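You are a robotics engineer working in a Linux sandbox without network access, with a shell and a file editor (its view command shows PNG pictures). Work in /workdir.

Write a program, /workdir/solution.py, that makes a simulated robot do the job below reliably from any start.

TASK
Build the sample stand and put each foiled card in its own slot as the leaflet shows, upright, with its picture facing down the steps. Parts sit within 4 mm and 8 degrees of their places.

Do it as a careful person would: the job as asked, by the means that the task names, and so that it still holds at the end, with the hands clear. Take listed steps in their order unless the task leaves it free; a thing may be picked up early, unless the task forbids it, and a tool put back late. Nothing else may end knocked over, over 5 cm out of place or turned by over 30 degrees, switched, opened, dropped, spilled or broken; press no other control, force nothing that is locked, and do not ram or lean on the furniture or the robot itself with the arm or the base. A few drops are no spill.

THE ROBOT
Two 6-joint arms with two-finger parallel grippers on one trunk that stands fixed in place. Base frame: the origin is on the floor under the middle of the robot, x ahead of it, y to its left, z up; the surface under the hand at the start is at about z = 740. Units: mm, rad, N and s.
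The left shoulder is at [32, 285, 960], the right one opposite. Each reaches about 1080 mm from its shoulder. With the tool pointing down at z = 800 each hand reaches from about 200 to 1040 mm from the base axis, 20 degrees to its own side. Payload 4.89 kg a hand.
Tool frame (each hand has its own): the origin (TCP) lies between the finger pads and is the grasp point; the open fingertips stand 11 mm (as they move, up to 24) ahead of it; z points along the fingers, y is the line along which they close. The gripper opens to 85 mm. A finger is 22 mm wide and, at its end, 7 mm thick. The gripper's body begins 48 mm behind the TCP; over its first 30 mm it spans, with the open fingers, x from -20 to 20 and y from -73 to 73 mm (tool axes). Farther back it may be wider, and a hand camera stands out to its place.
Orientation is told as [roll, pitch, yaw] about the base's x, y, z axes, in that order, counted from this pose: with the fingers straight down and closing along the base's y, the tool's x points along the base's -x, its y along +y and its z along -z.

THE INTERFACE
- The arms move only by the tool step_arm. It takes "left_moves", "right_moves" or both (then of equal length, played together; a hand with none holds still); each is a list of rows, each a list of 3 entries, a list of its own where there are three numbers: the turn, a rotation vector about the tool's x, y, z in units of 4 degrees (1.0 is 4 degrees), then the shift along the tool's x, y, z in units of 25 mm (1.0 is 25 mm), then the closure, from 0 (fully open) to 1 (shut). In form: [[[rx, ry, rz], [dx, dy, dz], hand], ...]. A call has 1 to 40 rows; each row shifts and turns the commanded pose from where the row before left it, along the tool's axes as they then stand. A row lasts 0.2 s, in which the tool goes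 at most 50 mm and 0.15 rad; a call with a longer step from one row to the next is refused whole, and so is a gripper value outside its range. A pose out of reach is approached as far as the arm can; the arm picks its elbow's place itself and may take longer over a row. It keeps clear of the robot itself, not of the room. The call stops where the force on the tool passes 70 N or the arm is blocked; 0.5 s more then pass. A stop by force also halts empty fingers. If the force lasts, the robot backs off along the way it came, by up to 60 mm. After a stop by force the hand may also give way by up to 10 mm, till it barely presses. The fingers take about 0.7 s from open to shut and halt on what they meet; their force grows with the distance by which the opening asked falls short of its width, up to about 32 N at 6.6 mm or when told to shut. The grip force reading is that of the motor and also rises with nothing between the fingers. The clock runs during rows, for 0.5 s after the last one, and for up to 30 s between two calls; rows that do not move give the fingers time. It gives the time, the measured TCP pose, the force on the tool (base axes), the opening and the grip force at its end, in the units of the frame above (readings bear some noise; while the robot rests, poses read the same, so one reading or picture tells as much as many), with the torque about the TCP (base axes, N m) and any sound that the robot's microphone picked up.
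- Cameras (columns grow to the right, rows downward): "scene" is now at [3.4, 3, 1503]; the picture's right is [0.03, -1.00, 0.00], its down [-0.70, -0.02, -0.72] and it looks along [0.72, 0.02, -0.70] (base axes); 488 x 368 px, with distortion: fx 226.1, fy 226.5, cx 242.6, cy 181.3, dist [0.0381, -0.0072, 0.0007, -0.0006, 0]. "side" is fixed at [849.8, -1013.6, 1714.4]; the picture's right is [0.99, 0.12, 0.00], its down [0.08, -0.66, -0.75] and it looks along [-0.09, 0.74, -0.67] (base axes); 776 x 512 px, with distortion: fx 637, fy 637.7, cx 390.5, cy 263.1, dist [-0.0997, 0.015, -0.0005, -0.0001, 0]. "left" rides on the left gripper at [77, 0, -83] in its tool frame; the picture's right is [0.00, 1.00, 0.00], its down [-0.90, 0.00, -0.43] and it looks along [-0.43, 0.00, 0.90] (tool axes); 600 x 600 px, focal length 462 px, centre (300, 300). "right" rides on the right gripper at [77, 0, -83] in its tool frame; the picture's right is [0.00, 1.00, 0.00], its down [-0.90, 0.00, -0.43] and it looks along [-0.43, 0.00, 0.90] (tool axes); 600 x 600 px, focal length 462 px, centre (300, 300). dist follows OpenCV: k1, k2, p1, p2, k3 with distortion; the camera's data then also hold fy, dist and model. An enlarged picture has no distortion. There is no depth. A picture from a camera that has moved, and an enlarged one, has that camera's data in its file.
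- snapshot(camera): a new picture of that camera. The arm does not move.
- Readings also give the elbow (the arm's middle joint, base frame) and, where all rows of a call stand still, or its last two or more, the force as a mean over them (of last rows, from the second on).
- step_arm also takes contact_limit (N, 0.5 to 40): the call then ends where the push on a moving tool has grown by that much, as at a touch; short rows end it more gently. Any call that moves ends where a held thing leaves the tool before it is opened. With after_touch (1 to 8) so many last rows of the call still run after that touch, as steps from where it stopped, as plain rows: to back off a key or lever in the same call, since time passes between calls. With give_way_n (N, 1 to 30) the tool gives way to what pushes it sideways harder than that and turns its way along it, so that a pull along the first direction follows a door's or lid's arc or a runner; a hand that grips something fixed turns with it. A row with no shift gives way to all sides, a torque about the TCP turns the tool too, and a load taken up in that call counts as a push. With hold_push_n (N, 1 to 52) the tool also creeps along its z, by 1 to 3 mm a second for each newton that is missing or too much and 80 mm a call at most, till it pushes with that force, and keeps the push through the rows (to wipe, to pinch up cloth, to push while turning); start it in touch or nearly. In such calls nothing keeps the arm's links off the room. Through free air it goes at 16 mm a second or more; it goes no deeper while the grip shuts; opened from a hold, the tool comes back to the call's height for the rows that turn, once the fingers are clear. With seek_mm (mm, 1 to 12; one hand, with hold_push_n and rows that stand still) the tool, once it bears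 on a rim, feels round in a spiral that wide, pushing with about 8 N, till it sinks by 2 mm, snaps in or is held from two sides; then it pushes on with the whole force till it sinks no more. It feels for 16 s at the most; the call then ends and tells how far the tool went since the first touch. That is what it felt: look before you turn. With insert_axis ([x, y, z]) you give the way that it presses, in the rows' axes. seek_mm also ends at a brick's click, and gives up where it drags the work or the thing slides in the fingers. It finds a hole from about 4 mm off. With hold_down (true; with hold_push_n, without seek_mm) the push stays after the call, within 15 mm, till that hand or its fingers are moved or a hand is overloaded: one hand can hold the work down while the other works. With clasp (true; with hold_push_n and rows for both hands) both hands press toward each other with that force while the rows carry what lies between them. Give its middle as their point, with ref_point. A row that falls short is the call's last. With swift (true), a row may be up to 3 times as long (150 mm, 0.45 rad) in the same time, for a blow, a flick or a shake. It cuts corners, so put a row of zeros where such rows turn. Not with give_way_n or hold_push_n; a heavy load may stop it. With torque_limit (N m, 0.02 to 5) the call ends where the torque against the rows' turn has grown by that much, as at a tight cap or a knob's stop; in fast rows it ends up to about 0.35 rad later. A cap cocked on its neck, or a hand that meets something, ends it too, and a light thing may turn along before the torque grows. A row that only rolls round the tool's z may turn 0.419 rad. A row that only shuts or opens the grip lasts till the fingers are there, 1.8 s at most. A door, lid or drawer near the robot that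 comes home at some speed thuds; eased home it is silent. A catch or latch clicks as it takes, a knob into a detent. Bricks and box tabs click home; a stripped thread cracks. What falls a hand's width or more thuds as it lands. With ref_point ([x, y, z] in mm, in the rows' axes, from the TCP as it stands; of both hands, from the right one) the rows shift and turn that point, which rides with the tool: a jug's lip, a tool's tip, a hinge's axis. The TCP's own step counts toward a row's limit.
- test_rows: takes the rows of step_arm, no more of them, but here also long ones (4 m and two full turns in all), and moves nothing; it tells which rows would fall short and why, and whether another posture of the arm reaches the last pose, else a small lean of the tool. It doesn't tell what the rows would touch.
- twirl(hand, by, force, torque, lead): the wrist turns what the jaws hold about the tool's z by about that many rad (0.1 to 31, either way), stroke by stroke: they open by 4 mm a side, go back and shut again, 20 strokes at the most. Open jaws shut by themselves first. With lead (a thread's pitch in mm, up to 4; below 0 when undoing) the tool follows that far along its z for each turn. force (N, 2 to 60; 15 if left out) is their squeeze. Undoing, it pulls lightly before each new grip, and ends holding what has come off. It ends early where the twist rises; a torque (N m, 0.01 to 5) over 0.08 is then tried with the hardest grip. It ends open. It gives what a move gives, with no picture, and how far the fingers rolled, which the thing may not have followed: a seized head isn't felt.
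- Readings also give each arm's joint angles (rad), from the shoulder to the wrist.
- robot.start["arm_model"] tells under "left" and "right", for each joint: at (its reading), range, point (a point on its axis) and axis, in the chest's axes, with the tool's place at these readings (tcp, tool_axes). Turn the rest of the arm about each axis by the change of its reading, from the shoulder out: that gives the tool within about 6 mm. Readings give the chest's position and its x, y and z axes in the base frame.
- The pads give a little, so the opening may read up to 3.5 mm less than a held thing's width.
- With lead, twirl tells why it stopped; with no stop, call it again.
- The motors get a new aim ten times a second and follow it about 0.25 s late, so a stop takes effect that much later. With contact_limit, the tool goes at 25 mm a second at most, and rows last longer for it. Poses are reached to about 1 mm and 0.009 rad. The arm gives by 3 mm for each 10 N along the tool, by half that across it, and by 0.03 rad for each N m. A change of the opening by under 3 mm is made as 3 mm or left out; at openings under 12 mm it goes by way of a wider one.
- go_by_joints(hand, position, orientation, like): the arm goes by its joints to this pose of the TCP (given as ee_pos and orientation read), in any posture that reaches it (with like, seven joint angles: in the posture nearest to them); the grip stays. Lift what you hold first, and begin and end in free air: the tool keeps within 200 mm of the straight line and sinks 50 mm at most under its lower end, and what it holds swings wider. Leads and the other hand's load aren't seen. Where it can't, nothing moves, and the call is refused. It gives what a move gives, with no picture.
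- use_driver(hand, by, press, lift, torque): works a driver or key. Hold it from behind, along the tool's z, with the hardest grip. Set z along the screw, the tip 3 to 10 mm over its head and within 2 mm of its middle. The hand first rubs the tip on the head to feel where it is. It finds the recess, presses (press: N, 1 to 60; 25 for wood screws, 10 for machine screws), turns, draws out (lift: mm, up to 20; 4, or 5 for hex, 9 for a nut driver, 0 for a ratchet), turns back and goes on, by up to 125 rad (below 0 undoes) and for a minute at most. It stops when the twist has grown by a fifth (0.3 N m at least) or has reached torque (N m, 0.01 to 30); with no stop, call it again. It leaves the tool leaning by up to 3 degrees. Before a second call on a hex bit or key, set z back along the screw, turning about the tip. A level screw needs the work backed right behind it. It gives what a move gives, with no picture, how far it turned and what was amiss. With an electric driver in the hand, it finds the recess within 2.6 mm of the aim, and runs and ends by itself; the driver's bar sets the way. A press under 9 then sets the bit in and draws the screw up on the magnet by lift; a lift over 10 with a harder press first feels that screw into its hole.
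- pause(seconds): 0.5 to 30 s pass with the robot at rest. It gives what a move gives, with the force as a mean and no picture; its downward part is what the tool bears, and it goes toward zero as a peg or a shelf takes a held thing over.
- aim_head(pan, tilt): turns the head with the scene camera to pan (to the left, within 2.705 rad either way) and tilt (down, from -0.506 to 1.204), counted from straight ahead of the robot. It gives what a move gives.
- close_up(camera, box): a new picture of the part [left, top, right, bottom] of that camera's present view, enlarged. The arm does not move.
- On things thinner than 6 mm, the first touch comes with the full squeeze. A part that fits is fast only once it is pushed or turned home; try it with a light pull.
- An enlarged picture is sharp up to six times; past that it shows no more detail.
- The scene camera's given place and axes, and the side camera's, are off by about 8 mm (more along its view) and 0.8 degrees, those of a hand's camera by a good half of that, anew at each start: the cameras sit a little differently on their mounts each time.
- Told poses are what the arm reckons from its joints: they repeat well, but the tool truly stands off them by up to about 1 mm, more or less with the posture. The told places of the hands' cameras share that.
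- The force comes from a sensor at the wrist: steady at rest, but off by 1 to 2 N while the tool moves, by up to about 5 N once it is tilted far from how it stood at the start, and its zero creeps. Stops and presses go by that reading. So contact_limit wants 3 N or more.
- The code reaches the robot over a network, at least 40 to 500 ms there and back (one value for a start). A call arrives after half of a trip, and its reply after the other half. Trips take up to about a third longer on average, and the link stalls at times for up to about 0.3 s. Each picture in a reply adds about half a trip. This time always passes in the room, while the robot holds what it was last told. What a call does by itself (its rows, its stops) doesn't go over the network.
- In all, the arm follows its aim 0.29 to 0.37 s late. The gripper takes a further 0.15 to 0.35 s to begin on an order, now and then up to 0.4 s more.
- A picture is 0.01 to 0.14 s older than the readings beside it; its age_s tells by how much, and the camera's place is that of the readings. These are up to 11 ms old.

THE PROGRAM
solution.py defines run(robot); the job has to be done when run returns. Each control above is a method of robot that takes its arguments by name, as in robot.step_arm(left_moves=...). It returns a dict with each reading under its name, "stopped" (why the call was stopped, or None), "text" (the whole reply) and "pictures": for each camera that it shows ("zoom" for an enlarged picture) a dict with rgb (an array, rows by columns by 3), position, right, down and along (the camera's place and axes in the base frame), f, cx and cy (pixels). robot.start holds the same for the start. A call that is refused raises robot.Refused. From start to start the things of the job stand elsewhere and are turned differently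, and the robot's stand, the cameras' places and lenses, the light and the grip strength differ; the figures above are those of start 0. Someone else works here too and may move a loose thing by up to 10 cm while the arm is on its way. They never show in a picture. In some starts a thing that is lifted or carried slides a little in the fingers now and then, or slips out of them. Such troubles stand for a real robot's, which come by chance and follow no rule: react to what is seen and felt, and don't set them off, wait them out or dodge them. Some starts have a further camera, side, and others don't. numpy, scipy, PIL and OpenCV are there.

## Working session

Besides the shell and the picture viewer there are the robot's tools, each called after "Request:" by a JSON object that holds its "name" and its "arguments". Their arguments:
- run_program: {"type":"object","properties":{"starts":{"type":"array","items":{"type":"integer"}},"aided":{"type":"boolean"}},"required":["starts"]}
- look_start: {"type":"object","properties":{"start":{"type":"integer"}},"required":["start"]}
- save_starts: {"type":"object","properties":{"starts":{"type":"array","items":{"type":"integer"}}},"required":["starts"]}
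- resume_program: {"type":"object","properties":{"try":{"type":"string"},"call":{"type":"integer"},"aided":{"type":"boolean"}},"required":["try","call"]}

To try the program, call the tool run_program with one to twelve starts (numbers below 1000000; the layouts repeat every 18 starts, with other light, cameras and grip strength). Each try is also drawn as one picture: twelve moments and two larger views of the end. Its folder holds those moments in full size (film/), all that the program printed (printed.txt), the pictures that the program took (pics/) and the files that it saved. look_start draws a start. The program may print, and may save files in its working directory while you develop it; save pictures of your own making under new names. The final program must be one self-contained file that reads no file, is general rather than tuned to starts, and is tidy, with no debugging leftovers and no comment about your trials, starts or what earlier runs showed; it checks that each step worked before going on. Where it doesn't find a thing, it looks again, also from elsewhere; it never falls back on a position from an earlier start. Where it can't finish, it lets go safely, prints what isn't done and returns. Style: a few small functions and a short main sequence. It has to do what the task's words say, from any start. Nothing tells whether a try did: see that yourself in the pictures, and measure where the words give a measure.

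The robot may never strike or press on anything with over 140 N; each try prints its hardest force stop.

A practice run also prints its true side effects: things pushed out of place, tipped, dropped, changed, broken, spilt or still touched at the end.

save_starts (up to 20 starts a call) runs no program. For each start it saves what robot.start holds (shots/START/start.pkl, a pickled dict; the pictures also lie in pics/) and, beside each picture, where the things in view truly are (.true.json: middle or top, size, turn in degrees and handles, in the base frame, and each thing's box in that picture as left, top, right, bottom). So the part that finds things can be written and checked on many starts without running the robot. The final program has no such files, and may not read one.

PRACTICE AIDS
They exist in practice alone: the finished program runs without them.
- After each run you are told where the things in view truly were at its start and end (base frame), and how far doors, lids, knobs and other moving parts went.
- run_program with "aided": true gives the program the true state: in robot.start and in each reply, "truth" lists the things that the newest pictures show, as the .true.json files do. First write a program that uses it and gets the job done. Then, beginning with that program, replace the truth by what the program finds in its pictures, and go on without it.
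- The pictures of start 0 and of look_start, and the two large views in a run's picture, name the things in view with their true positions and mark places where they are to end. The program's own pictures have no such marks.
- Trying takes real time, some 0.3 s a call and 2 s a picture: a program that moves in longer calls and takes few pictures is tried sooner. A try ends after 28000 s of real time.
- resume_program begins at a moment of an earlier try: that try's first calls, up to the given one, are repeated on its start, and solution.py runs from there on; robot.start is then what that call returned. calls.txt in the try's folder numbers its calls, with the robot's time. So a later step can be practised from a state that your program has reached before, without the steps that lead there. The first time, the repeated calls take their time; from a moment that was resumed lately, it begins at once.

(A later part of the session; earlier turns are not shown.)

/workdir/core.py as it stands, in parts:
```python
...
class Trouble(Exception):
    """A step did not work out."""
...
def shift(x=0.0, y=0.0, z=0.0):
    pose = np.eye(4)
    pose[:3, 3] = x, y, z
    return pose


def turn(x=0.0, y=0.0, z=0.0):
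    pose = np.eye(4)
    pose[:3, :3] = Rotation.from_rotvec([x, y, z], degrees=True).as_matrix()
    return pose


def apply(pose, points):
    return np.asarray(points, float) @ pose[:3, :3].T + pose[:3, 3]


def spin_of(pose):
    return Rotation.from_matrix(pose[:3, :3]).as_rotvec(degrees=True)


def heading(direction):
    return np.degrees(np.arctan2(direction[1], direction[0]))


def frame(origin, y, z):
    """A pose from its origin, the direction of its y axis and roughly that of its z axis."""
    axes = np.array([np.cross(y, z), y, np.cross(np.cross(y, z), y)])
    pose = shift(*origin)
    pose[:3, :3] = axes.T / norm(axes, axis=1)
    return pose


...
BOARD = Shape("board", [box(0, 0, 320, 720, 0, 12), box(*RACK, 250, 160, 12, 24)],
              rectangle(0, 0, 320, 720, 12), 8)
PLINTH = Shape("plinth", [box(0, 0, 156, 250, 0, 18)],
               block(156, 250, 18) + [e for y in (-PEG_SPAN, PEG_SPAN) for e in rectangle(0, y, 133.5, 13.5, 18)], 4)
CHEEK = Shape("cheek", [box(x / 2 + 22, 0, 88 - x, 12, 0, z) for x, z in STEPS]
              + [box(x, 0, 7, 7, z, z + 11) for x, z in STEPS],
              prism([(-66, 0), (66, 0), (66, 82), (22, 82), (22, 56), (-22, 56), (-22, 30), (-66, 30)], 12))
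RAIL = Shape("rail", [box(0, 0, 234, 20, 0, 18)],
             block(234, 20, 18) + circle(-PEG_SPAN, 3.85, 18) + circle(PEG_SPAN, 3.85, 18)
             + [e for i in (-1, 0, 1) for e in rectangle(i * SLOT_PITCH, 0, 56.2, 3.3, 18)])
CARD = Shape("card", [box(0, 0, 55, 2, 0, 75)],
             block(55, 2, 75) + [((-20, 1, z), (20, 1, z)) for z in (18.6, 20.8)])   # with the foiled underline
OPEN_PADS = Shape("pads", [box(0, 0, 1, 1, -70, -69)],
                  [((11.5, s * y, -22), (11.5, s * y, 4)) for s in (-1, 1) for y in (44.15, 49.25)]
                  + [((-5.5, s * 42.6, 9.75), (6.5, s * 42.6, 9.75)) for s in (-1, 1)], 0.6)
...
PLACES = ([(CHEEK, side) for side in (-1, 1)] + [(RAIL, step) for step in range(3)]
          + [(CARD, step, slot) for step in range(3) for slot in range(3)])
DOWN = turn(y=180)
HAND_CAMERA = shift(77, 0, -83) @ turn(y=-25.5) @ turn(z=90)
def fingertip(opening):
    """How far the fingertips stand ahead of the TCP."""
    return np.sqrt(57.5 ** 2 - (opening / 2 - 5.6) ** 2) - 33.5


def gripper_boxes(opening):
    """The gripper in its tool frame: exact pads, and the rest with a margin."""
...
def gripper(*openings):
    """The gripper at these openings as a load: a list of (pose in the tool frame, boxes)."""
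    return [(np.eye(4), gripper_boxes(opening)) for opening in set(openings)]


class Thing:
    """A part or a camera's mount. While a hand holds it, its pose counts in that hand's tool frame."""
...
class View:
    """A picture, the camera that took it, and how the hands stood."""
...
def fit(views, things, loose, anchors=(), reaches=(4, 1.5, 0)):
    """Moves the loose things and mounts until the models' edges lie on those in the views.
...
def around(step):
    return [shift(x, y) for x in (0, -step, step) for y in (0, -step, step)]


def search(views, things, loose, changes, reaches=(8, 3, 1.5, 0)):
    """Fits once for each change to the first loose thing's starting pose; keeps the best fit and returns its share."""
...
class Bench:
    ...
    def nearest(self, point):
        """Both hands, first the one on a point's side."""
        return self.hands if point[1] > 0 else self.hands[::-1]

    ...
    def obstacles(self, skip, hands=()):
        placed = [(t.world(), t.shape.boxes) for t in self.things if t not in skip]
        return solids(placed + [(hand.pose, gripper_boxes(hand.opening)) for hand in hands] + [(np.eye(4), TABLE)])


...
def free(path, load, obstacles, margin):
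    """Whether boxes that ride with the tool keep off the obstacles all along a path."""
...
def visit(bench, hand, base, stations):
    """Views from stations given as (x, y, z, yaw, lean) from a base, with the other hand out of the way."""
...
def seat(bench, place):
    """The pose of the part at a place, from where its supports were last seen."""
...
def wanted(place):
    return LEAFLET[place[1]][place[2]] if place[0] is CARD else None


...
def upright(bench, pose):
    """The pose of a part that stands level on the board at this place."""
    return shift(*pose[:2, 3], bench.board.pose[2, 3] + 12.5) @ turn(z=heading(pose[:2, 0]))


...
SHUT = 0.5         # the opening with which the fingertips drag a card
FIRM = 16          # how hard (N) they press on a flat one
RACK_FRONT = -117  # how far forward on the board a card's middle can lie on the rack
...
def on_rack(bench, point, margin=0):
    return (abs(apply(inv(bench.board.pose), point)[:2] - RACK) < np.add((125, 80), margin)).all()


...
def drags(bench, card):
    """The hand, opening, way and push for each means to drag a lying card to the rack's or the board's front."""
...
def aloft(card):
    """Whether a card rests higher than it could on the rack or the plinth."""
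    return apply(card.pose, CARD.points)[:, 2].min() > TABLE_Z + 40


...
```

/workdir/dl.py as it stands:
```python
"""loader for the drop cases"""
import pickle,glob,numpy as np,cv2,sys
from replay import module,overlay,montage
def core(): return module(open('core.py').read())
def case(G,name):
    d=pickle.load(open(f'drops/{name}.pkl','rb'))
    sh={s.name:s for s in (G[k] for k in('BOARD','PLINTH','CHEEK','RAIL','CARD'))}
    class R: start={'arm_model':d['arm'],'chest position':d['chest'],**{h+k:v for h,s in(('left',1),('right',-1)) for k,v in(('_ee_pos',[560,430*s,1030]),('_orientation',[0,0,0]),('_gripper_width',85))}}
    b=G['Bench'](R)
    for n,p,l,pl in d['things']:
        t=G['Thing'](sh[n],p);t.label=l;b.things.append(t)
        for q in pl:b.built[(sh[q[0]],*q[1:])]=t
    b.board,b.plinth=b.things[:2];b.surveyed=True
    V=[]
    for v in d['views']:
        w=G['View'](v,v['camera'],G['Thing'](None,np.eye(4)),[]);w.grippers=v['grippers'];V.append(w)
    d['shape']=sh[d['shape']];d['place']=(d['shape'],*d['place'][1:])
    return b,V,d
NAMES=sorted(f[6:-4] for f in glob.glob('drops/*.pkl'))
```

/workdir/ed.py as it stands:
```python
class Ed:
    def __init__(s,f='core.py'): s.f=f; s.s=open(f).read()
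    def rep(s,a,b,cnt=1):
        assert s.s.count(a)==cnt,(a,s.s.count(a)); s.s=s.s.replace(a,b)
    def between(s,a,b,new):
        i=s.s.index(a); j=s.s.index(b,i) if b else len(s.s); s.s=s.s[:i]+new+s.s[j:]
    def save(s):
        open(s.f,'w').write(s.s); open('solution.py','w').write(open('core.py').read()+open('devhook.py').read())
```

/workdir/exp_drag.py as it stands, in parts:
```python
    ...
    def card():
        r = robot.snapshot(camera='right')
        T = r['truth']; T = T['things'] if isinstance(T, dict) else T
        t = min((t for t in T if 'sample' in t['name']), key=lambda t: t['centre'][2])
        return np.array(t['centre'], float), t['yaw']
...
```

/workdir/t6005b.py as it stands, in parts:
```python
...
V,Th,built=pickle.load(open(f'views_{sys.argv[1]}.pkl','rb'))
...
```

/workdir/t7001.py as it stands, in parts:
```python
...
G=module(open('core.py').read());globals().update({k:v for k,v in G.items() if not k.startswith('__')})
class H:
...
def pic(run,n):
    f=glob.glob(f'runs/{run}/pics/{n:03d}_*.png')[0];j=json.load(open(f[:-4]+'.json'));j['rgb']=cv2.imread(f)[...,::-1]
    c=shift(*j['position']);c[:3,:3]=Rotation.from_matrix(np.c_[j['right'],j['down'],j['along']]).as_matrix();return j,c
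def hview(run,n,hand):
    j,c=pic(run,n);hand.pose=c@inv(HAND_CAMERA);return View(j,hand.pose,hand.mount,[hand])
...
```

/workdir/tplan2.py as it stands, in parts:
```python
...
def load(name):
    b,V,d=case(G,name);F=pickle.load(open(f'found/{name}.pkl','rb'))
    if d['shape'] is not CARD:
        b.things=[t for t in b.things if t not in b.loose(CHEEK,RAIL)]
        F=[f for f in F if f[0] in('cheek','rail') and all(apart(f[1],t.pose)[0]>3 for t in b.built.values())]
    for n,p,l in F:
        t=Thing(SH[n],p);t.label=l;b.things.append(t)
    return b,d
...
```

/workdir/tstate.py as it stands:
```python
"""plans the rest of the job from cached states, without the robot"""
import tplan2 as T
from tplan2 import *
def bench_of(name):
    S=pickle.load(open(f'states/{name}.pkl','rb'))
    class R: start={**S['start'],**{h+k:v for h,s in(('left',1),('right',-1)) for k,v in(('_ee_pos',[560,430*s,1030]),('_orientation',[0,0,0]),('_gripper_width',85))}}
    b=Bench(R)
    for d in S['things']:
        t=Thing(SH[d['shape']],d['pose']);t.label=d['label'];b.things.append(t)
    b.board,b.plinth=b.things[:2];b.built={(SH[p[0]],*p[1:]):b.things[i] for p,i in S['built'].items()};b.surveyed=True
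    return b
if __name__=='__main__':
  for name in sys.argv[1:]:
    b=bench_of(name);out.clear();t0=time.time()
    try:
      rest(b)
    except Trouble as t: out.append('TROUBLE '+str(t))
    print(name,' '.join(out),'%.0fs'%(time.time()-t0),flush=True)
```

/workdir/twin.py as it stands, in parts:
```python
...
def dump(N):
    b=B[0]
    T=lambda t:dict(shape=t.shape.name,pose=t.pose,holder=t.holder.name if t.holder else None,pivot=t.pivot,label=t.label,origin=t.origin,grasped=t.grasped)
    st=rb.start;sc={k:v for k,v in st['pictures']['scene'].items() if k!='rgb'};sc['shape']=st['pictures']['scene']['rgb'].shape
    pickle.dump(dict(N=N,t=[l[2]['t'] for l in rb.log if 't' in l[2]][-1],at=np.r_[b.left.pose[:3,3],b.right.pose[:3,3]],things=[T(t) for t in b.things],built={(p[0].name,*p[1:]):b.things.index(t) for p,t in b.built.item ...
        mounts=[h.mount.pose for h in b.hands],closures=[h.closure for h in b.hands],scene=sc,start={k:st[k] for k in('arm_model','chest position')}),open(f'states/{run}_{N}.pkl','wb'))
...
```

View /workdir/pics/m.png

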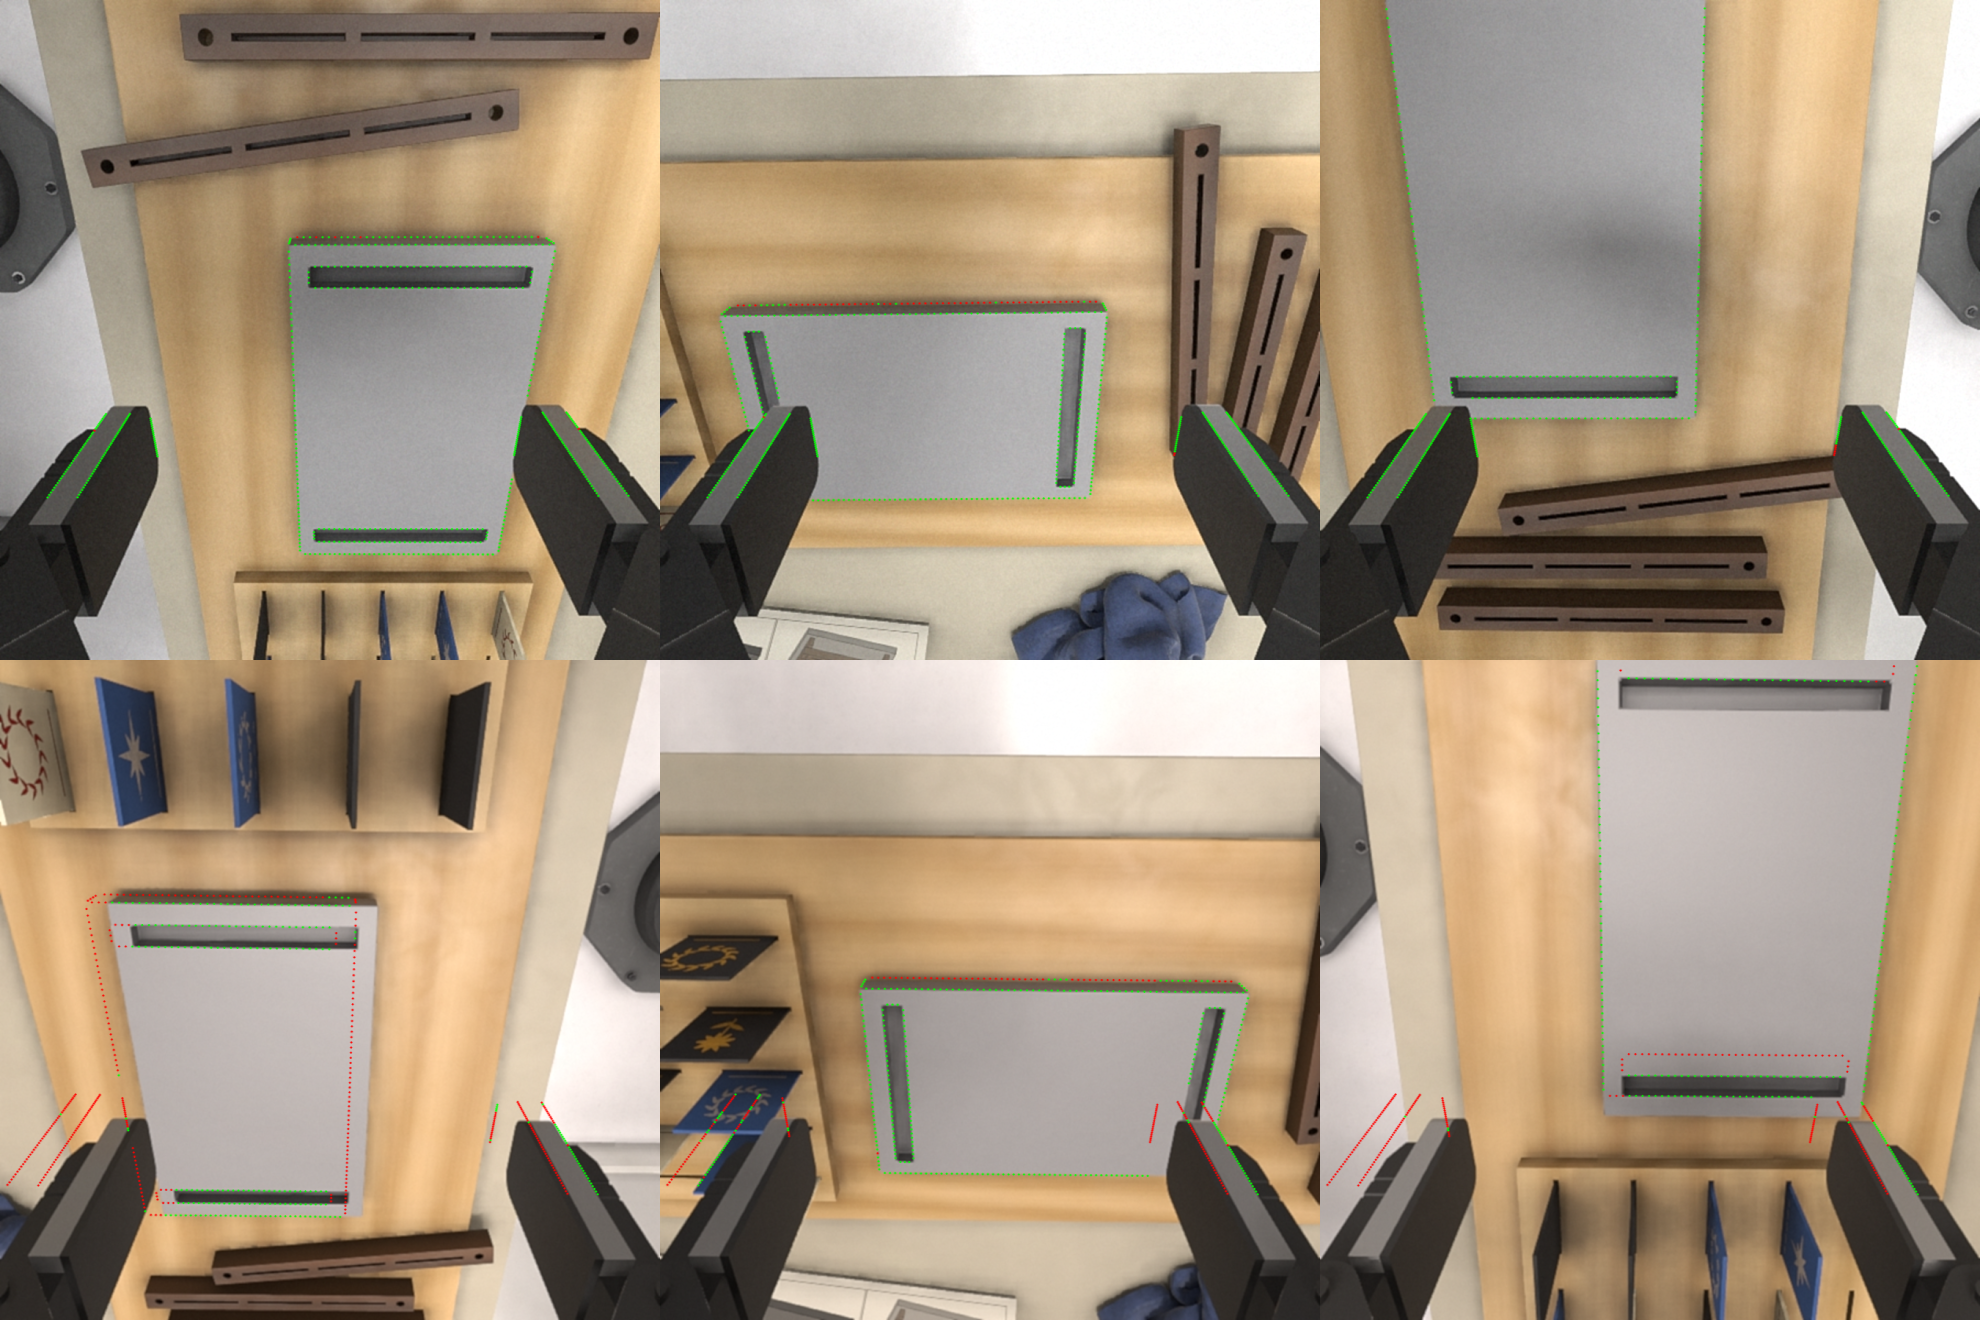

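```bash
cd /workdir && python3 - <<'E'
from ed import Ed
e=Ed()
e.between('def calibrate(bench, hand):','def upright(bench, pose):','''def fit_mount(views, hand, plinth):
    """Finds how a hand's camera really sits, from its open pads and the plinth; tells whether both were seen."""
    pads, hand.mount.pose = Thing(OPEN_PADS, np.eye(4), hand), HAND_CAMERA
    offsets = [shift(z=z) @ aside for z in (0, -6, 6) for aside in around(6)]
    search(views, [pads], {pads: (5, 5, 5, 0.1, 0.1, 0.1)}, offsets, (4, 2, 0.7, 0))
    pads.pose, hand.mount.pose = np.eye(4), inv(pads.pose) @ HAND_CAMERA
    loose = {plinth: (30, 30, 0.01, 0.02, 0.02, 4), hand.mount: (2, 2, 3, 0.6, 0.6, 0.6)}
    search(views, [plinth], loose, around(24), (20, 12, 6, 3))
    search(views, [plinth], loose, around(7), (6, 3, 1.5, 0))
    loose = {plinth: (3, 3, 1, 0.02, 0.02, 1), hand.mount: (2, 2, 2, 0.4, 0.4, 0.4)}
    return min(fit(views, [plinth, pads], loose, [pads], (4, 2, 1, 0)).values()) > 0.65


def calibrate(bench, hand):
    """Looks at the plinth from three sides to find where it lies and how the hand's camera sits."""
    side, plinth, board = hand.side, bench.plinth, inv(bench.plinth.pose) @ bench.board.pose
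    views = visit(bench, hand, plinth.pose, [(-50, side * 120, 220, -side * 90, 0),
                                             (-130, side * 40, 230, 0, 0), (-50, side * 40, 200, side * 90, -10)])
    if not fit_mount(views, hand, plinth):
        raise Trouble("the plinth was not recognised")
    bench.board.pose = plinth.pose @ board
    return views


''')
e.save()
E
cat > tmount.py <<'E'
from t7001 import *
import re,time,os
cv2.setNumThreads(1)
f0=G['fit'];last=[None]
def ft(*a,**k): last[0]=f0(*a,**k);return last[0]
G['fit']=ft
s0=G['search'];S=[]
def se(*a,**k): S.append(s0(*a,**k));return S[-1]
G['search']=se
for run in sys.argv[1:]:
    P=sorted(os.path.basename(f) for f in glob.glob(f'runs/{run}/pics/*.png'))
    out=run;t0=time.time()
    for name in ('left','right'):
        ns=[int(p[:3]) for p in P if name in p and p[:3]!='000'][:3]
        h=H(name);V=[hview(run,n,h) for n in ns]
        if name=='left': pl=Thing(PLINTH,shift(*V[1].base[:2,3]+(130,-40),752)@turn(z=heading(V[1].base[:2,1])-90))
        S.clear();ok=fit_mount(V,h,pl);d=inv(HAND_CAMERA)@h.mount.pose
        out+=' | %s %s %s %s %s'%('ok' if ok else 'FAIL',' '.join('%.2f'%v for v in S[:1]+list(last[0].values())),pl.pose[:3,3].round(1),d[:3,3].round(1),spin_of(d).round(1))
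    print(out,'%.0fs'%(time.time()-t0),flush=True)
E
(python3 tmount.py 062_start700{0,2,3,4,5,6,7,8,9} 062_start701{0,1} $(cd runs; ls -d *start4001) > a.txt &); python3 tmount.py 062_start7001 056_start6011 059_start601{2,3,4,5,6,7,8,9} 059_start602{0,1} > b.txt; sleep 5; cat b.txt a.txt
```

```text
062_start7001 | ok 0.98 0.94 0.98 [813.1 -44.6 751.6] [-1.   5.3 -2.6] [ 0.6 -0.1  0.2] | ok 0.97 0.91 0.99 [811.7 -44.7 752.9] [-0.7 -7.5 -4.1] [ 0.5  0.  -0.4] 10s
056_start6011 | ok 0.96 0.97 0.99 [813.6 -45.5 752.4] [ 2.1 -5.7 -1.9] [-0.3 -0.1  0. ] | ok 0.96 0.95 0.99 [812.4 -45.1 751.8] [ 0.5 -4.9 -0.5] [ 0.2 -0.3  0. ] 11s
059_start6012 | ok 0.67 0.94 1.00 [812.9 -45.6 751.9] [ 1.3  5.9 10.3] [0.4 0.3 0.2] | ok 0.96 0.91 0.99 [814.2 -45.2 752.7] [ 1.1 -2.9  4.9] [ 0.1 -0.4  0.3] 10s
059_start6013 | ok 0.96 0.96 0.99 [813.6   4.4 752.2] [  3.5  -0.5 -10.4] [-0.5  0.2  0.2] | ok 0.95 0.92 0.99 [814.7   5.3 752.9] [-0.1  0.6  4.7] [0.7 0.5 0.4] 10s
059_start6014 | ok 0.99 0.95 0.99 [863.3 -45.1 752.6] [ 2.4  2.5 -3.8] [ 0.1 -0.1  0.2] | ok 0.96 0.92 0.99 [862.3 -43.7 752.8] [-0.7 -3.7  4.8] [0.  0.1 0.1] 9s
059_start6015 | ok 0.96 0.94 0.99 [812.9 -45.  751.8] [0.9 3.4 1.8] [-0.2 -0.  -0.1] | ok 0.97 0.93 1.00 [813.3 -45.8 750.6] [  0.9  -0.6 -12.4] [-0.5  0.   0.1] 9s
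059_start6016 | ok 0.95 0.94 0.98 [811.8  55.1 751.2] [1.3 3.1 4. ] [-0.  -0.   0.3] | ok 0.72 0.89 1.00 [813.5  55.6 751.9] [ 2.4 -2.4 -1.2] [ 0.3 -0.  -0.1] 10s
059_start6017 | ok 0.96 0.96 0.99 [812.8 -46.3 753. ] [ 1.9  0.6 -5.2] [ 0.3  0.8 -0.4] | ok 1.00 0.92 1.00 [812.  -45.6 752.3] [-1.5 -0.3 -4.5] [ 0.3  0.1 -0.5] 10s
059_start6018 | ok 0.99 0.95 0.99 [812.8 -95.4 751.8] [2.5 0.4 1. ] [-0.1 -0.2 -0.3] | ok 0.97 0.85 0.99 [813.7 -95.8 750.5] [  1.6   1.8 -12.6] [ 0.3 -0.3 -0. ] 11s
059_start6019 | ok 0.99 0.95 1.00 [812.2 -44.8 751.6] [ 0.8  1.8 -0.3] [-0.3  0.1  0.4] | ok 0.98 0.95 0.98 [813.7 -46.8 752. ] [0.7 1.2 2.9] [-0.  -0.2 -0.3] 10s
059_start6020 | ok 1.00 0.92 1.00 [813.4 -45.  752.1] [ 2.5 -0.3 -3.3] [-0.1 -0.3 -0. ] | ok 0.96 0.94 0.99 [813.1 -43.3 753.7] [2.1 3.5 3.3] [ 0.3  0.1 -0.1] 12s
059_start6021 | ok 0.96 0.93 0.99 [813.3 -45.5 752.1] [-2.5  5.5 -2.8] [-0.2 -0.1  0.2] | ok 1.00 0.91 1.00 [813.4 -44.6 752.7] [-2.8 -1.3  1. ] [ 0.1  0.2 -0.5] 11s
062_start7000 | ok 1.00 0.95 1.00 [813.1 -45.7 752.6] [ 0.1 -0.5  2.1] [ 0.   0.2 -0.2] | ok 0.97 0.92 0.99 [814.  -46.1 752.3] [-8.1 -3.3 -2.8] [-0.3 -0.4 -0.1] 10s
062_start7002 | ok 1.00 0.96 1.00 [812.6 -44.5 751.9] [-2.8 -0.3 -1.1] [-0.  -0.2  0.1] | ok 0.95 0.90 0.99 [814.5 -44.9 753.2] [0.5 2.8 2.4] [-0.3 -0.3 -0.4] 9s
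062_start7003 | ok 0.96 0.92 0.99 [813.4   4.6 750.4] [  1.7  -1.9 -12.5] [ 0.4  0.2 -0.1] | ok 0.96 0.90 1.00 [812.1   4.8 752.1] [3.  5.8 0.9] [ 0.2 -0.3  0.1] 10s
062_start7004 | ok 0.96 0.94 0.99 [862.6 -46.2 753. ] [  1.   -3.4 -11.6] [-0.1 -0.7  0.3] | ok 1.00 0.94 0.99 [863.6 -45.  752.2] [-0.5  0.4 -4.7] [ 0.1 -0.2 -0. ] 9s
062_start7005 | ok 0.96 0.93 0.99 [812.8 -45.9 750.7] [-0.9 -0.9  5.8] [-0.   0.1  0.1] | ok 0.95 0.91 0.98 [814.4 -44.6 753.1] [-1.6  2.6  6.3] [0.1 0.2 0.1] 10s
062_start7006 | ok 1.00 0.95 1.00 [813.1  55.  752.1] [-0.7 -0.3  3.4] [ 0.1 -0.2  0. ] | ok 0.90 0.89 0.97 [812.2  54.5 753. ] [-2.7 -4.   3.9] [-0.  -0.6 -0.4] 9s
062_start7007 | ok 0.99 0.97 0.99 [813.7 -44.9 752.1] [-0.4  0.9 -2.6] [0.1 0.4 0.3] | ok 0.96 0.93 0.99 [812.1 -45.4 752.7] [ 2.6  2.7 -6.4] [ 0.3 -0.2  0.1] 10s
062_start7008 | ok 0.98 0.94 0.99 [813.4 -95.  752.4] [-0.6 -3.2 -1.5] [-0.2  0.   0. ] | ok 0.98 0.92 1.00 [813.3 -93.9 752.5] [-1.   1.3 -1.1] [ 0.6 -0.8  0.3] 10s
062_start7009 | ok 0.96 0.96 0.99 [813.2 -45.6 751.8] [ 1.1  0.1 -7.3] [ 0.1 -0.2  0.6] | ok 0.94 0.91 0.99 [813.5 -44.3 753. ] [ 3.1 -1.5  4.2] [ 0.1  0.5 -0.5] 11s
062_start7010 | ok 1.00 0.92 1.00 [812.3 -45.6 752. ] [ 1.9  4.  -6.1] [0.4 0.4 0.2] | ok 0.97 0.91 1.00 [813.8 -45.1 752.6] [-2.7 -1.5 -6.2] [ 0.7 -0.3  0.2] 11s
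062_start7011 | ok 0.71 0.93 0.99 [813.5 -44.1 752.3] [3.5 2.5 1.4] [ 0.  -0.2  0. ] | ok 0.99 0.93 0.99 [811.6 -44.8 752.8] [ 0.2  2.9 -3.4] [-0.3 -0.1  0.1] 10s
037_start4001 | FAIL 0.39 0.61 0.61 [811.9 -45.1 756.9] [ 5.2 -3.2 11.4] [ 0.6 -0.   1. ] | ok 0.97 0.96 0.99 [814.1 -44.3 753. ] [-5.8  1.2 -6.3] [ 0.3 -0.2  0.1] 12s
```

View /workdir/runs/062_start7000/film.png

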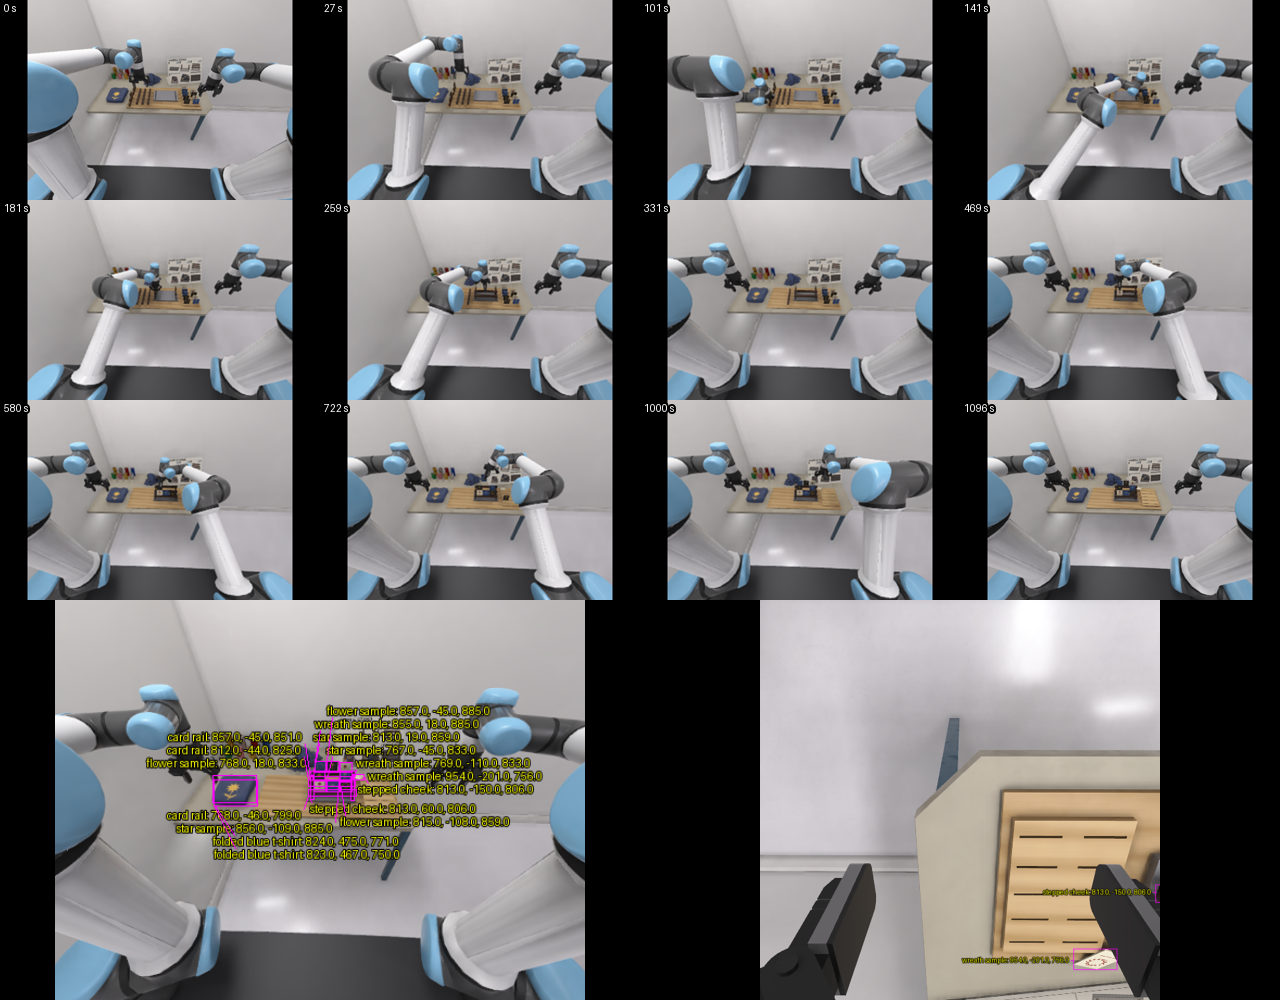

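```bash
cd /workdir && python3 - <<'E'
from ed import Ed
e=Ed()
e.rep('''    offsets = [shift(z=z) @ aside for z in (0, -6, 6) for aside in around(6)]
''','''    offsets = [shift(*depth * HAND_CAMERA[:3, 2]) @ aside for depth in (0, -7, 7, -14, 14, -21, 21) for aside in around(5)]
''')
e.rep('''    offsets = [shift(*depth * HAND_CAMERA[:3, 2]) @ aside for depth in (0, -7, 7, -14, 14, -21, 21) for aside in around(5)]
''','''    offsets = [shift(*depth * HAND_CAMERA[:3, 2]) @ aside for depth in range(-21, 22, 7) for aside in around(5)]
''')
e.save()
E
(python3 tmount.py 037_start4001 062_start7001 059_start6012 059_start6016 062_start7011 062_start7006 059_start6015 > a.txt &)
ls runs/062_start7000/pics/*.png | xargs -n1 basename | tail -26 | tr '\n' ' '; tail -22 runs/062_start7000/calls.txt | tr '\n' ';'; cat runs/062_start7000/pics/004_zoom.json; cat t6005b.py; cat tplan2.py | head -50
```

```text
514_right.png 517_right.png 519_right.png 521_right.png 523_zoom.png 524_zoom.png 526_right.png 528_zoom.png 530_right.png 532_right.png 534_right.png 536_right.png 538_right.png 540_right.png 543_zoom.png 544_zoom.png 546_right.png 548_zoom.png 550_right.png 552_right.png 554_right.png 556_right.png 558_right.png 560_right.png 562_zoom.png 563_zoom.png 493 1054.6 s step_arm;494 1054.8 s close_up;495 1055.0 s close_up;496 1061.9 s step_arm;497 1062.0 s snapshot;498 1066.2 s step_arm;499 1066.4 s close_up;500 1070.4 s step_arm;501 1070.6 s snapshot;502 1072.9 s step_arm;503 1073.1 s snapshot;504 1077.5 s step_arm;505 1077.6 s snapshot;506 1082.0 s step_arm;507 1082.2 s snapshot;508 1086.5 s step_arm;509 1086.7 s snapshot;510 1091.0 s step_arm;511 1091.2 s snapshot;512 1095.4 s step_arm;513 1095.6 s close_up;514 1095.9 s close_up;{"position": [3.6, 2.8, 1503.1], "right": [0.03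, -0.9996, 0.0], "down": [-0.6947, -0.0208, -0.719], "along": [0.7187, 0.0215, -0.695], "f": 482.3, "cx": 232.7, "cy": 198.3, "age_s": 0.022}from tstate import *
V,Th,built=pickle.load(open(f'views_{sys.argv[1]}.pkl','rb'))
b=bench_of('056_start6008_211');b.things=[]
for d in Th: b.things.append(Thing(SH[d['shape']],d['pose'],label=d['label']))
b.board,b.plinth=b.things[:2];b.built={(SH[p[0]],*p[1:]):b.things[i] for p,i in built.items()}
views=[]
for d in V:
    v=View(dict(rgb=d['rgb'],f=d['f'],cx=d['c'][0]+.5,cy=d['c'][1]+.5),d['base'],Thing(None,d['mount']),[]);v.grippers=d['grippers'];views.append(v)
for t in b.loose(CARD): print('known',t.label,apply(t.pose,CARD.middle))
if len(sys.argv)>2: b.things=[t for t in b.things if t not in b.loose(CARD)]
i0=G['identify']
def ident(bench,views,shape,label,pose):
    p,s=i0(bench,views,shape,label,pose);print(label,apply(pose,shape.middle),'->',apply(p.pose,shape.middle),p.pose[:3,1],p.pose[:3,2],'%.2f'%s,rests(bench,p));return p,s
G['identify']=ident
c0=G["coverage"];last=[0]
def cov(*a):
    last[0]=c0(*a);return last[0]
G["coverage"]=cov
find_lacking(b,views);print("score",last[0].max());print(lacking(b))
from replay import montage
montage([v.rgb.astype(np.uint8) for v in views],'pics/m.png',4,480,list(range(len(views))))
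c=b.things[-1];print(c.label,'picks',len(list(itertools.islice(picks(b,c),5))),'scoops',len(list(itertools.islice(scoops(b,c),5))),'pokes',len(list(itertools.islice(pokes(b,c),5))),'liftable',liftable(CARD,c.pose,b.obstacles([c])))
for w in itertools.islice(picks(b,c),3): print(w[0],w[1].name,H(w[2]),w[3][:3,2])
"""plans the rest of the job on the drop cases, without the robot"""
from dl import *
import time
G=core();globals().update({k:v for k,v in G.items() if not k.startswith('__')})
np.set_printoptions(precision=2,suppress=True,linewidth=150)
SH={s.name:s for s in (BOARD,PLINTH,CHEEK,RAIL,CARD)}
def load(name):
    b,V,d=case(G,name);F=pickle.load(open(f'found/{name}.pkl','rb'))
    if d['shape'] is not CARD:
        b.things=[t for t in b.things if t not in b.loose(CHEEK,RAIL)]
        F=[f for f in F if f[0] in('cheek','rail') and all(apart(f[1],t.pose)[0]>3 for t in b.built.values())]
    for n,p,l in F:
        t=Thing(SH[n],p);t.label=l;b.things.append(t)
    return b,d
def H(hold): 
    tip=apply(hold,(0,0,24));return '(%.0f,%.0f,%.0f d%.1f,%.1f,%.1f)'%(*tip,*hold[:3,2])
out=[]
def pk(bench,part,hand,hold,tool):
    odd=hold[2,2]>-0.7 or tool[2,2]>-0.7 or not level(bench,part) or apply(hold,(0,0,24))[2]>40
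    out.append('%s:%s'%(part.shape.name[:2],hand.name[0])+(H(hold)+'tilt%.0f'%np.degrees(np.arccos(-tool[2,2])) if odd else ''))
    part.pose=part.grasped=inv(hold);part.holder=hand
def sd(bench,part,spot): out.append('[stage %.0f %.0f]'%tuple(spot[:2,3]));part.pose=spot;part.holder=None
def sp(bench,part,place): part.pose=seat(bench,place);part.holder=None;bench.built[place]=part;out.append('|')
def ho(bench,part,taker,hold): out.append('HO'+taker.name[0]+H(hold));part.pose=part.grasped=inv(hold);part.holder=taker
def sc(bench,part,hand,hold,tool):
    out.append('SCOOP'+hand.name[0]+H(hold)+str(tool[:3,2])+str(tool[:3,0]));part.pose=part.grasped=inv(hold);part.holder=hand
def sl(bench,card):
    for hand,opening,path in itertools.chain(pokes(bench,card) if abs(card.pose[2,1])<0.9945 else (),drags(bench,card)):
        card.pose=path[-1]@inv(path[0])@card.pose;q=inv(bench.board.pose)@card.pose;m=apply(q,CARD.middle)
        out.append('from %s z %s'%(np.round(apply(inv(bench.board.pose),path[0][:3,3])),path[0][:3,2]));out.append('SLIDE%s op%d turn%.0f to %s up %s'%(hand.name[0],opening,sum(spin_of(b@inv(a))[2] for a,b in zip(path,path[1:])),np.round(m),q[:3,2]))
        z=25 if m[1]<-185 and m[0]>-125 else 13
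        card.pose=bench.board.pose@frame((m[0],m[1],z),(0,0,np.sign(q[2,1])),q[:3,2])@shift(*-CARD.middle)
        return True
    return False
def rest(b,stop=lambda todo:False):
    n=0
    while (todo:=b.todo()) and not stop(todo):
        if not any(fill(b,p) for p in todo if p[0] is todo[0][0]):
            n+=1
            if todo[0][0] is not CARD or n>3 or not any(sl(b,c) for c in b.loose(CARD)): out.append('LEFT '+str([describe(p) for p in todo[:3]]));break
G.update(scoop=sc,pick=pk,set_down=sd,seat_part=sp,hand_over=ho)
if __name__=='__main__':
  for name in [n for n in NAMES if len(sys.argv)<2 or any(n.startswith(a) for a in sys.argv[1:])]:
    b,d=load(name);out.clear();t0=time.time()
    try:
      rest(b,lambda todo:todo[0][0] is CARD and d['shape'] is not CARD)
    except Trouble as t: out.append('TROUBLE '+str(t))
    print(name,' '.join(out),'%.0fs'%(time.time()-t0),flush=True)
```

```bash
cd /workdir && cat > mk7000.py <<'E'
"""builds the bench state of a clean run from its truth, its pictures and offline calibration"""
from t7001 import *
import pickle
run='062_start7000'
S=pickle.load(open('states/059_start6013_322.pkl','rb'))
hs={}
pl=Thing(PLINTH,shift(813,-45,752))
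import os
P=sorted(os.path.basename(f) for f in glob.glob(f'runs/{run}/pics/*.png'))
for name in('left','right'):
    h=hs[name]=H(name);V=[hview(run,n,h) for n in [int(p[:3]) for p in P if name in p and p[:3]!='000'][:3]];print(fit_mount(V,h,pl))
board=Thing(BOARD,pl.pose@shift(-10,20,-12))
j,c=pic(run,4);head=Thing(None,np.eye(4));whole=View(j,c,head,[])
wood=[Thing(CHEEK,shift(720,305,752)),Thing(CHEEK,shift(886,305,752))]+[Thing(RAIL,shift(803,y,752)) for y in(240,185,130)]
fit([whole],[board,pl],{head:(8,8,8,1,1,1)},[board,pl],(60,15,5));print(fit([whole],[board,pl]+wood,{head:(3,3,3,.3,.3,.3)},[board,pl]+wood).values(),head.pose[:3,3],spin_of(head.pose))
class B: plinth=pl;built={}
things=[board,pl]
for place in PLACES:
    if wanted(place)==('cream','wreath'): continue
    t=Thing(place[0],seat(B,place),label=wanted(place));B.built[place]=t;things.append(t)
T=lambda t:dict(shape=t.shape.name,pose=t.pose,holder=None,pivot=t.pivot,label=t.label,origin=t.origin,grasped=None)
sc=json.load(open(f'runs/{run}/pics/000_scene.json'));sc['shape']=cv2.imread(f'runs/{run}/pics/000_scene.png').shape
S.update(N=514,things=[T(t) for t in things],built={(p[0].name,*p[1:]):things.index(t) for p,t in B.built.items()},head=head.pose,mounts=[hs[n].mount.pose for n in('left','right')],closures=[0,0],scene=sc)
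pickle.dump(S,open('states/062_start7000_514.pkl','wb'))
V=[]
for n in (546,548,550,552,554,556,558,560,562,563):
    j,c=pic(run,n);zoom=any(p.startswith('%03d_zoom'%n) for p in P)
    v=View(j,c,head,[]) if zoom else hview(run,n,hs['right'])
    V.append(dict(rgb=v.rgb.astype(np.uint8),f=v.focal,c=v.centre,base=v.base,mount=v.mount.pose,grippers=v.grippers or [(shift(560,430,1030)@DOWN,gripper_boxes(85))]))
pickle.dump((V,S['things'],S['built']),open('views_062_start7000.pkl','wb'))
E
python3 mk7000.py && python3 t6005b.py 062_start7000; cat a.txt
```

```text
True
True
dict_values([np.float64(0.7773022660422146), np.float64(1.0000000000000007), np.float64(0.9156654901647588), np.float64(0.9299530382605228), np.float64(0.9856244384546268), np.float64(0.9893088059243291), np.float64(0.7647940858527741)]) [0.57 6.26 0.78] [ 0.29  0.22 -0.25]
('cream', 'wreath') [ 952.28 -202.9   758.32] -> [ 955.28 -201.7   757.21] [0.32 0.01 0.95] [ 0.84 -0.45 -0.28] 0.91 True
score 1.3859213028240434
[]
('cream', 'wreath') picks 0 scoops 0 pokes 0 liftable True
037_start4001 | ok 0.95 0.94 0.97 [813.2 -45.8 752.6] [ 4.3 -7.9 19.5] [-0.1  0.1  0.4] | ok 0.97 0.95 0.99 [814.1 -44.2 752.8] [-5.9  1.2 -6.2] [ 0.3 -0.1  0.1] 12s
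062_start7001 | ok 0.95 0.94 0.98 [813.1 -44.6 751.6] [-1.   5.3 -2.6] [ 0.6 -0.1  0.2] | ok 0.64 0.91 0.99 [811.7 -44.7 752.9] [-0.7 -7.5 -4.1] [ 0.5  0.  -0.4] 14s
```

```bash
cd /workdir && cat a.txt; python3 - <<'E'
from ed import Ed
e=Ed()
e.between('def drags(bench, card):','def aloft(card):','''def drags(bench, card):
    """The hand, opening, way and push for each means to drag a lying card to the rack's or the board's front.

    From behind the stand it first goes toward the board's emptied half.
    """
    others, board, middle = bench.obstacles([card]), bench.board.pose, apply(card.pose, CARD.middle)
    x, y, z = apply(inv(board), middle)
    goals, lying = [(-152, lane) for lane in (y, y - 50, y + 50)], card.pose
    detours = [(x, lane) for lane in (200, 50, -50) if lane > y + 40]
    now = shift(*middle) @ turn(z=heading(card.pose[:2, 2]))
    spots = [now[:3, :2] @ spot for spot in ((0, 0), (25, 0), (-25, 0), (0, 16), (0, -16))]
    racked = [spot for spot in spots if on_rack(bench, middle + spot, 3)]
    if racked:   # pressed there, it lies flat on the rack even if it hangs over the edge
        now, z, spots, detours = shift(z=25 - z) @ now, 25, racked, []
        goals, lying = [(RACK_FRONT, lane) for lane in (-265, -295, -235)], now @ frame((-37.5, 0, 0), (0, 0, 1), (1, 0, 0))
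    for spot, yaw, goal, hand in itertools.chain(*(itertools.product(spots, (0, 90, -90), each, bench.nearest(middle))
                                                   for each in (goals, detours))):
        start = shift(*now[:3, 3] + spot) @ shift(z=fingertip(SHUT) + 2) @ turn(z=yaw) @ DOWN
        way = apply(board, (max(goal[0], goals[0][0] - min(0, spot[0])), goal[1], z)) - now[:3, 3]
        load = gripper(SHUT) + [(inv(start) @ shift(z=2) @ lying, CARD.boxes)]
        for corners in [], [(way[0], 0)], [(0, way[1])]:
            path = [start] + [shift(*corner) @ start for corner in (*corners, way)]
            if abs(goal[1]) < 335 and min(map(hand.spare, path)) > 10 and free(path, load, others, 0):
                yield hand, SHUT, path, FIRM if abs(lying[2, 1]) > 0.99 else 4


''')
e.save()
E
cat > t7000.py <<'E'
from tstate import *
b=bench_of('062_start7000_514');B=b.board.pose
n=np.array([.32,.01,.95]);card=Thing(CARD,frame((955.3,-201.7,757.2),n,(.84,-.45,-.28))@shift(*-CARD.middle),label=('cream','wreath'));b.things.append(card)
def show():
    t0=time.time();W=list(itertools.islice(drags(b,card),3))
    print(apply(inv(B)@card.pose,CARD.middle),'%.1fs'%(time.time()-t0),[(w[0].name,w[3],[apply(inv(B),p[:3,3]).round() for p in w[2]],round(heading(w[2][0][:2,0]))) for w in W])
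show()
for x,y in((152,-150),(145,-50),(150,50),(152,200),(130,-20),(125,-100)):
    card.pose=B@frame((x,y,13),(0,0,1),(.88,-.47,0))@shift(*-CARD.middle);show()
E
python3 t7000.py
```

```text
037_start4001 | ok 0.95 0.94 0.97 [813.2 -45.8 752.6] [ 4.3 -7.9 19.5] [-0.1  0.1  0.4] | ok 0.97 0.95 0.99 [814.1 -44.2 752.8] [-5.9  1.2 -6.2] [ 0.3 -0.1  0.1] 12s
062_start7001 | ok 0.95 0.94 0.98 [813.1 -44.6 751.6] [-1.   5.3 -2.6] [ 0.6 -0.1  0.2] | ok 0.64 0.91 0.99 [811.7 -44.7 752.9] [-0.7 -7.5 -4.1] [ 0.5  0.  -0.4] 14s
059_start6012 | ok 0.97 0.94 1.00 [812.9 -45.6 751.9] [ 1.3  5.9 10.3] [0.4 0.3 0.2] | ok 0.96 0.91 0.99 [814.2 -45.2 752.7] [ 1.1 -2.9  4.9] [ 0.1 -0.4  0.3] 12s
059_start6016 | ok 0.95 0.94 0.98 [811.8  55.1 751.2] [1.3 3.1 4. ] [-0.  -0.   0.3] | ok 0.97 0.89 1.00 [813.5  55.6 751.9] [ 2.4 -2.4 -1.2] [ 0.3 -0.  -0.1] 10s
062_start7011 | ok 0.96 0.93 0.99 [813.5 -44.1 752.3] [3.5 2.5 1.4] [ 0.  -0.2  0. ] | ok 0.96 0.93 0.99 [811.6 -44.8 752.8] [ 0.2  2.9 -3.4] [-0.3 -0.1  0.1] 10s
062_start7006 | ok 0.97 0.95 1.00 [813.1  55.  752.1] [-0.7 -0.3  3.4] [ 0.1 -0.2  0. ] | ok 0.90 0.89 0.97 [812.2  54.5 753. ] [-2.7 -4.   3.9] [-0.  -0.6 -0.4] 11s
[ 151.12 -175.72   16.92] 0.4s []
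[ 152. -150.   13.] 0.3s []
[145. -50.  13.] 0.2s []
[150.  50.  13.] 0.2s []
[152. 200.  13.] 0.1s [('left', 16, [array([130., 212.,  39.]), array([-152.,  212.,   39.])], 180), ('left', 16, [array([130., 212.,  39.]), array([-152.,  212.,   39.]), array([-152.,  212.,   39.])], 180), ('left', 16, [array([130., 212.,  39.]), array([130., 212.,  39.]), array([-152.,  212.,   39.])], 180)]
[130. -20.  13.] 0.3s []
[ 125. -100.   13.] 0.5s []
```

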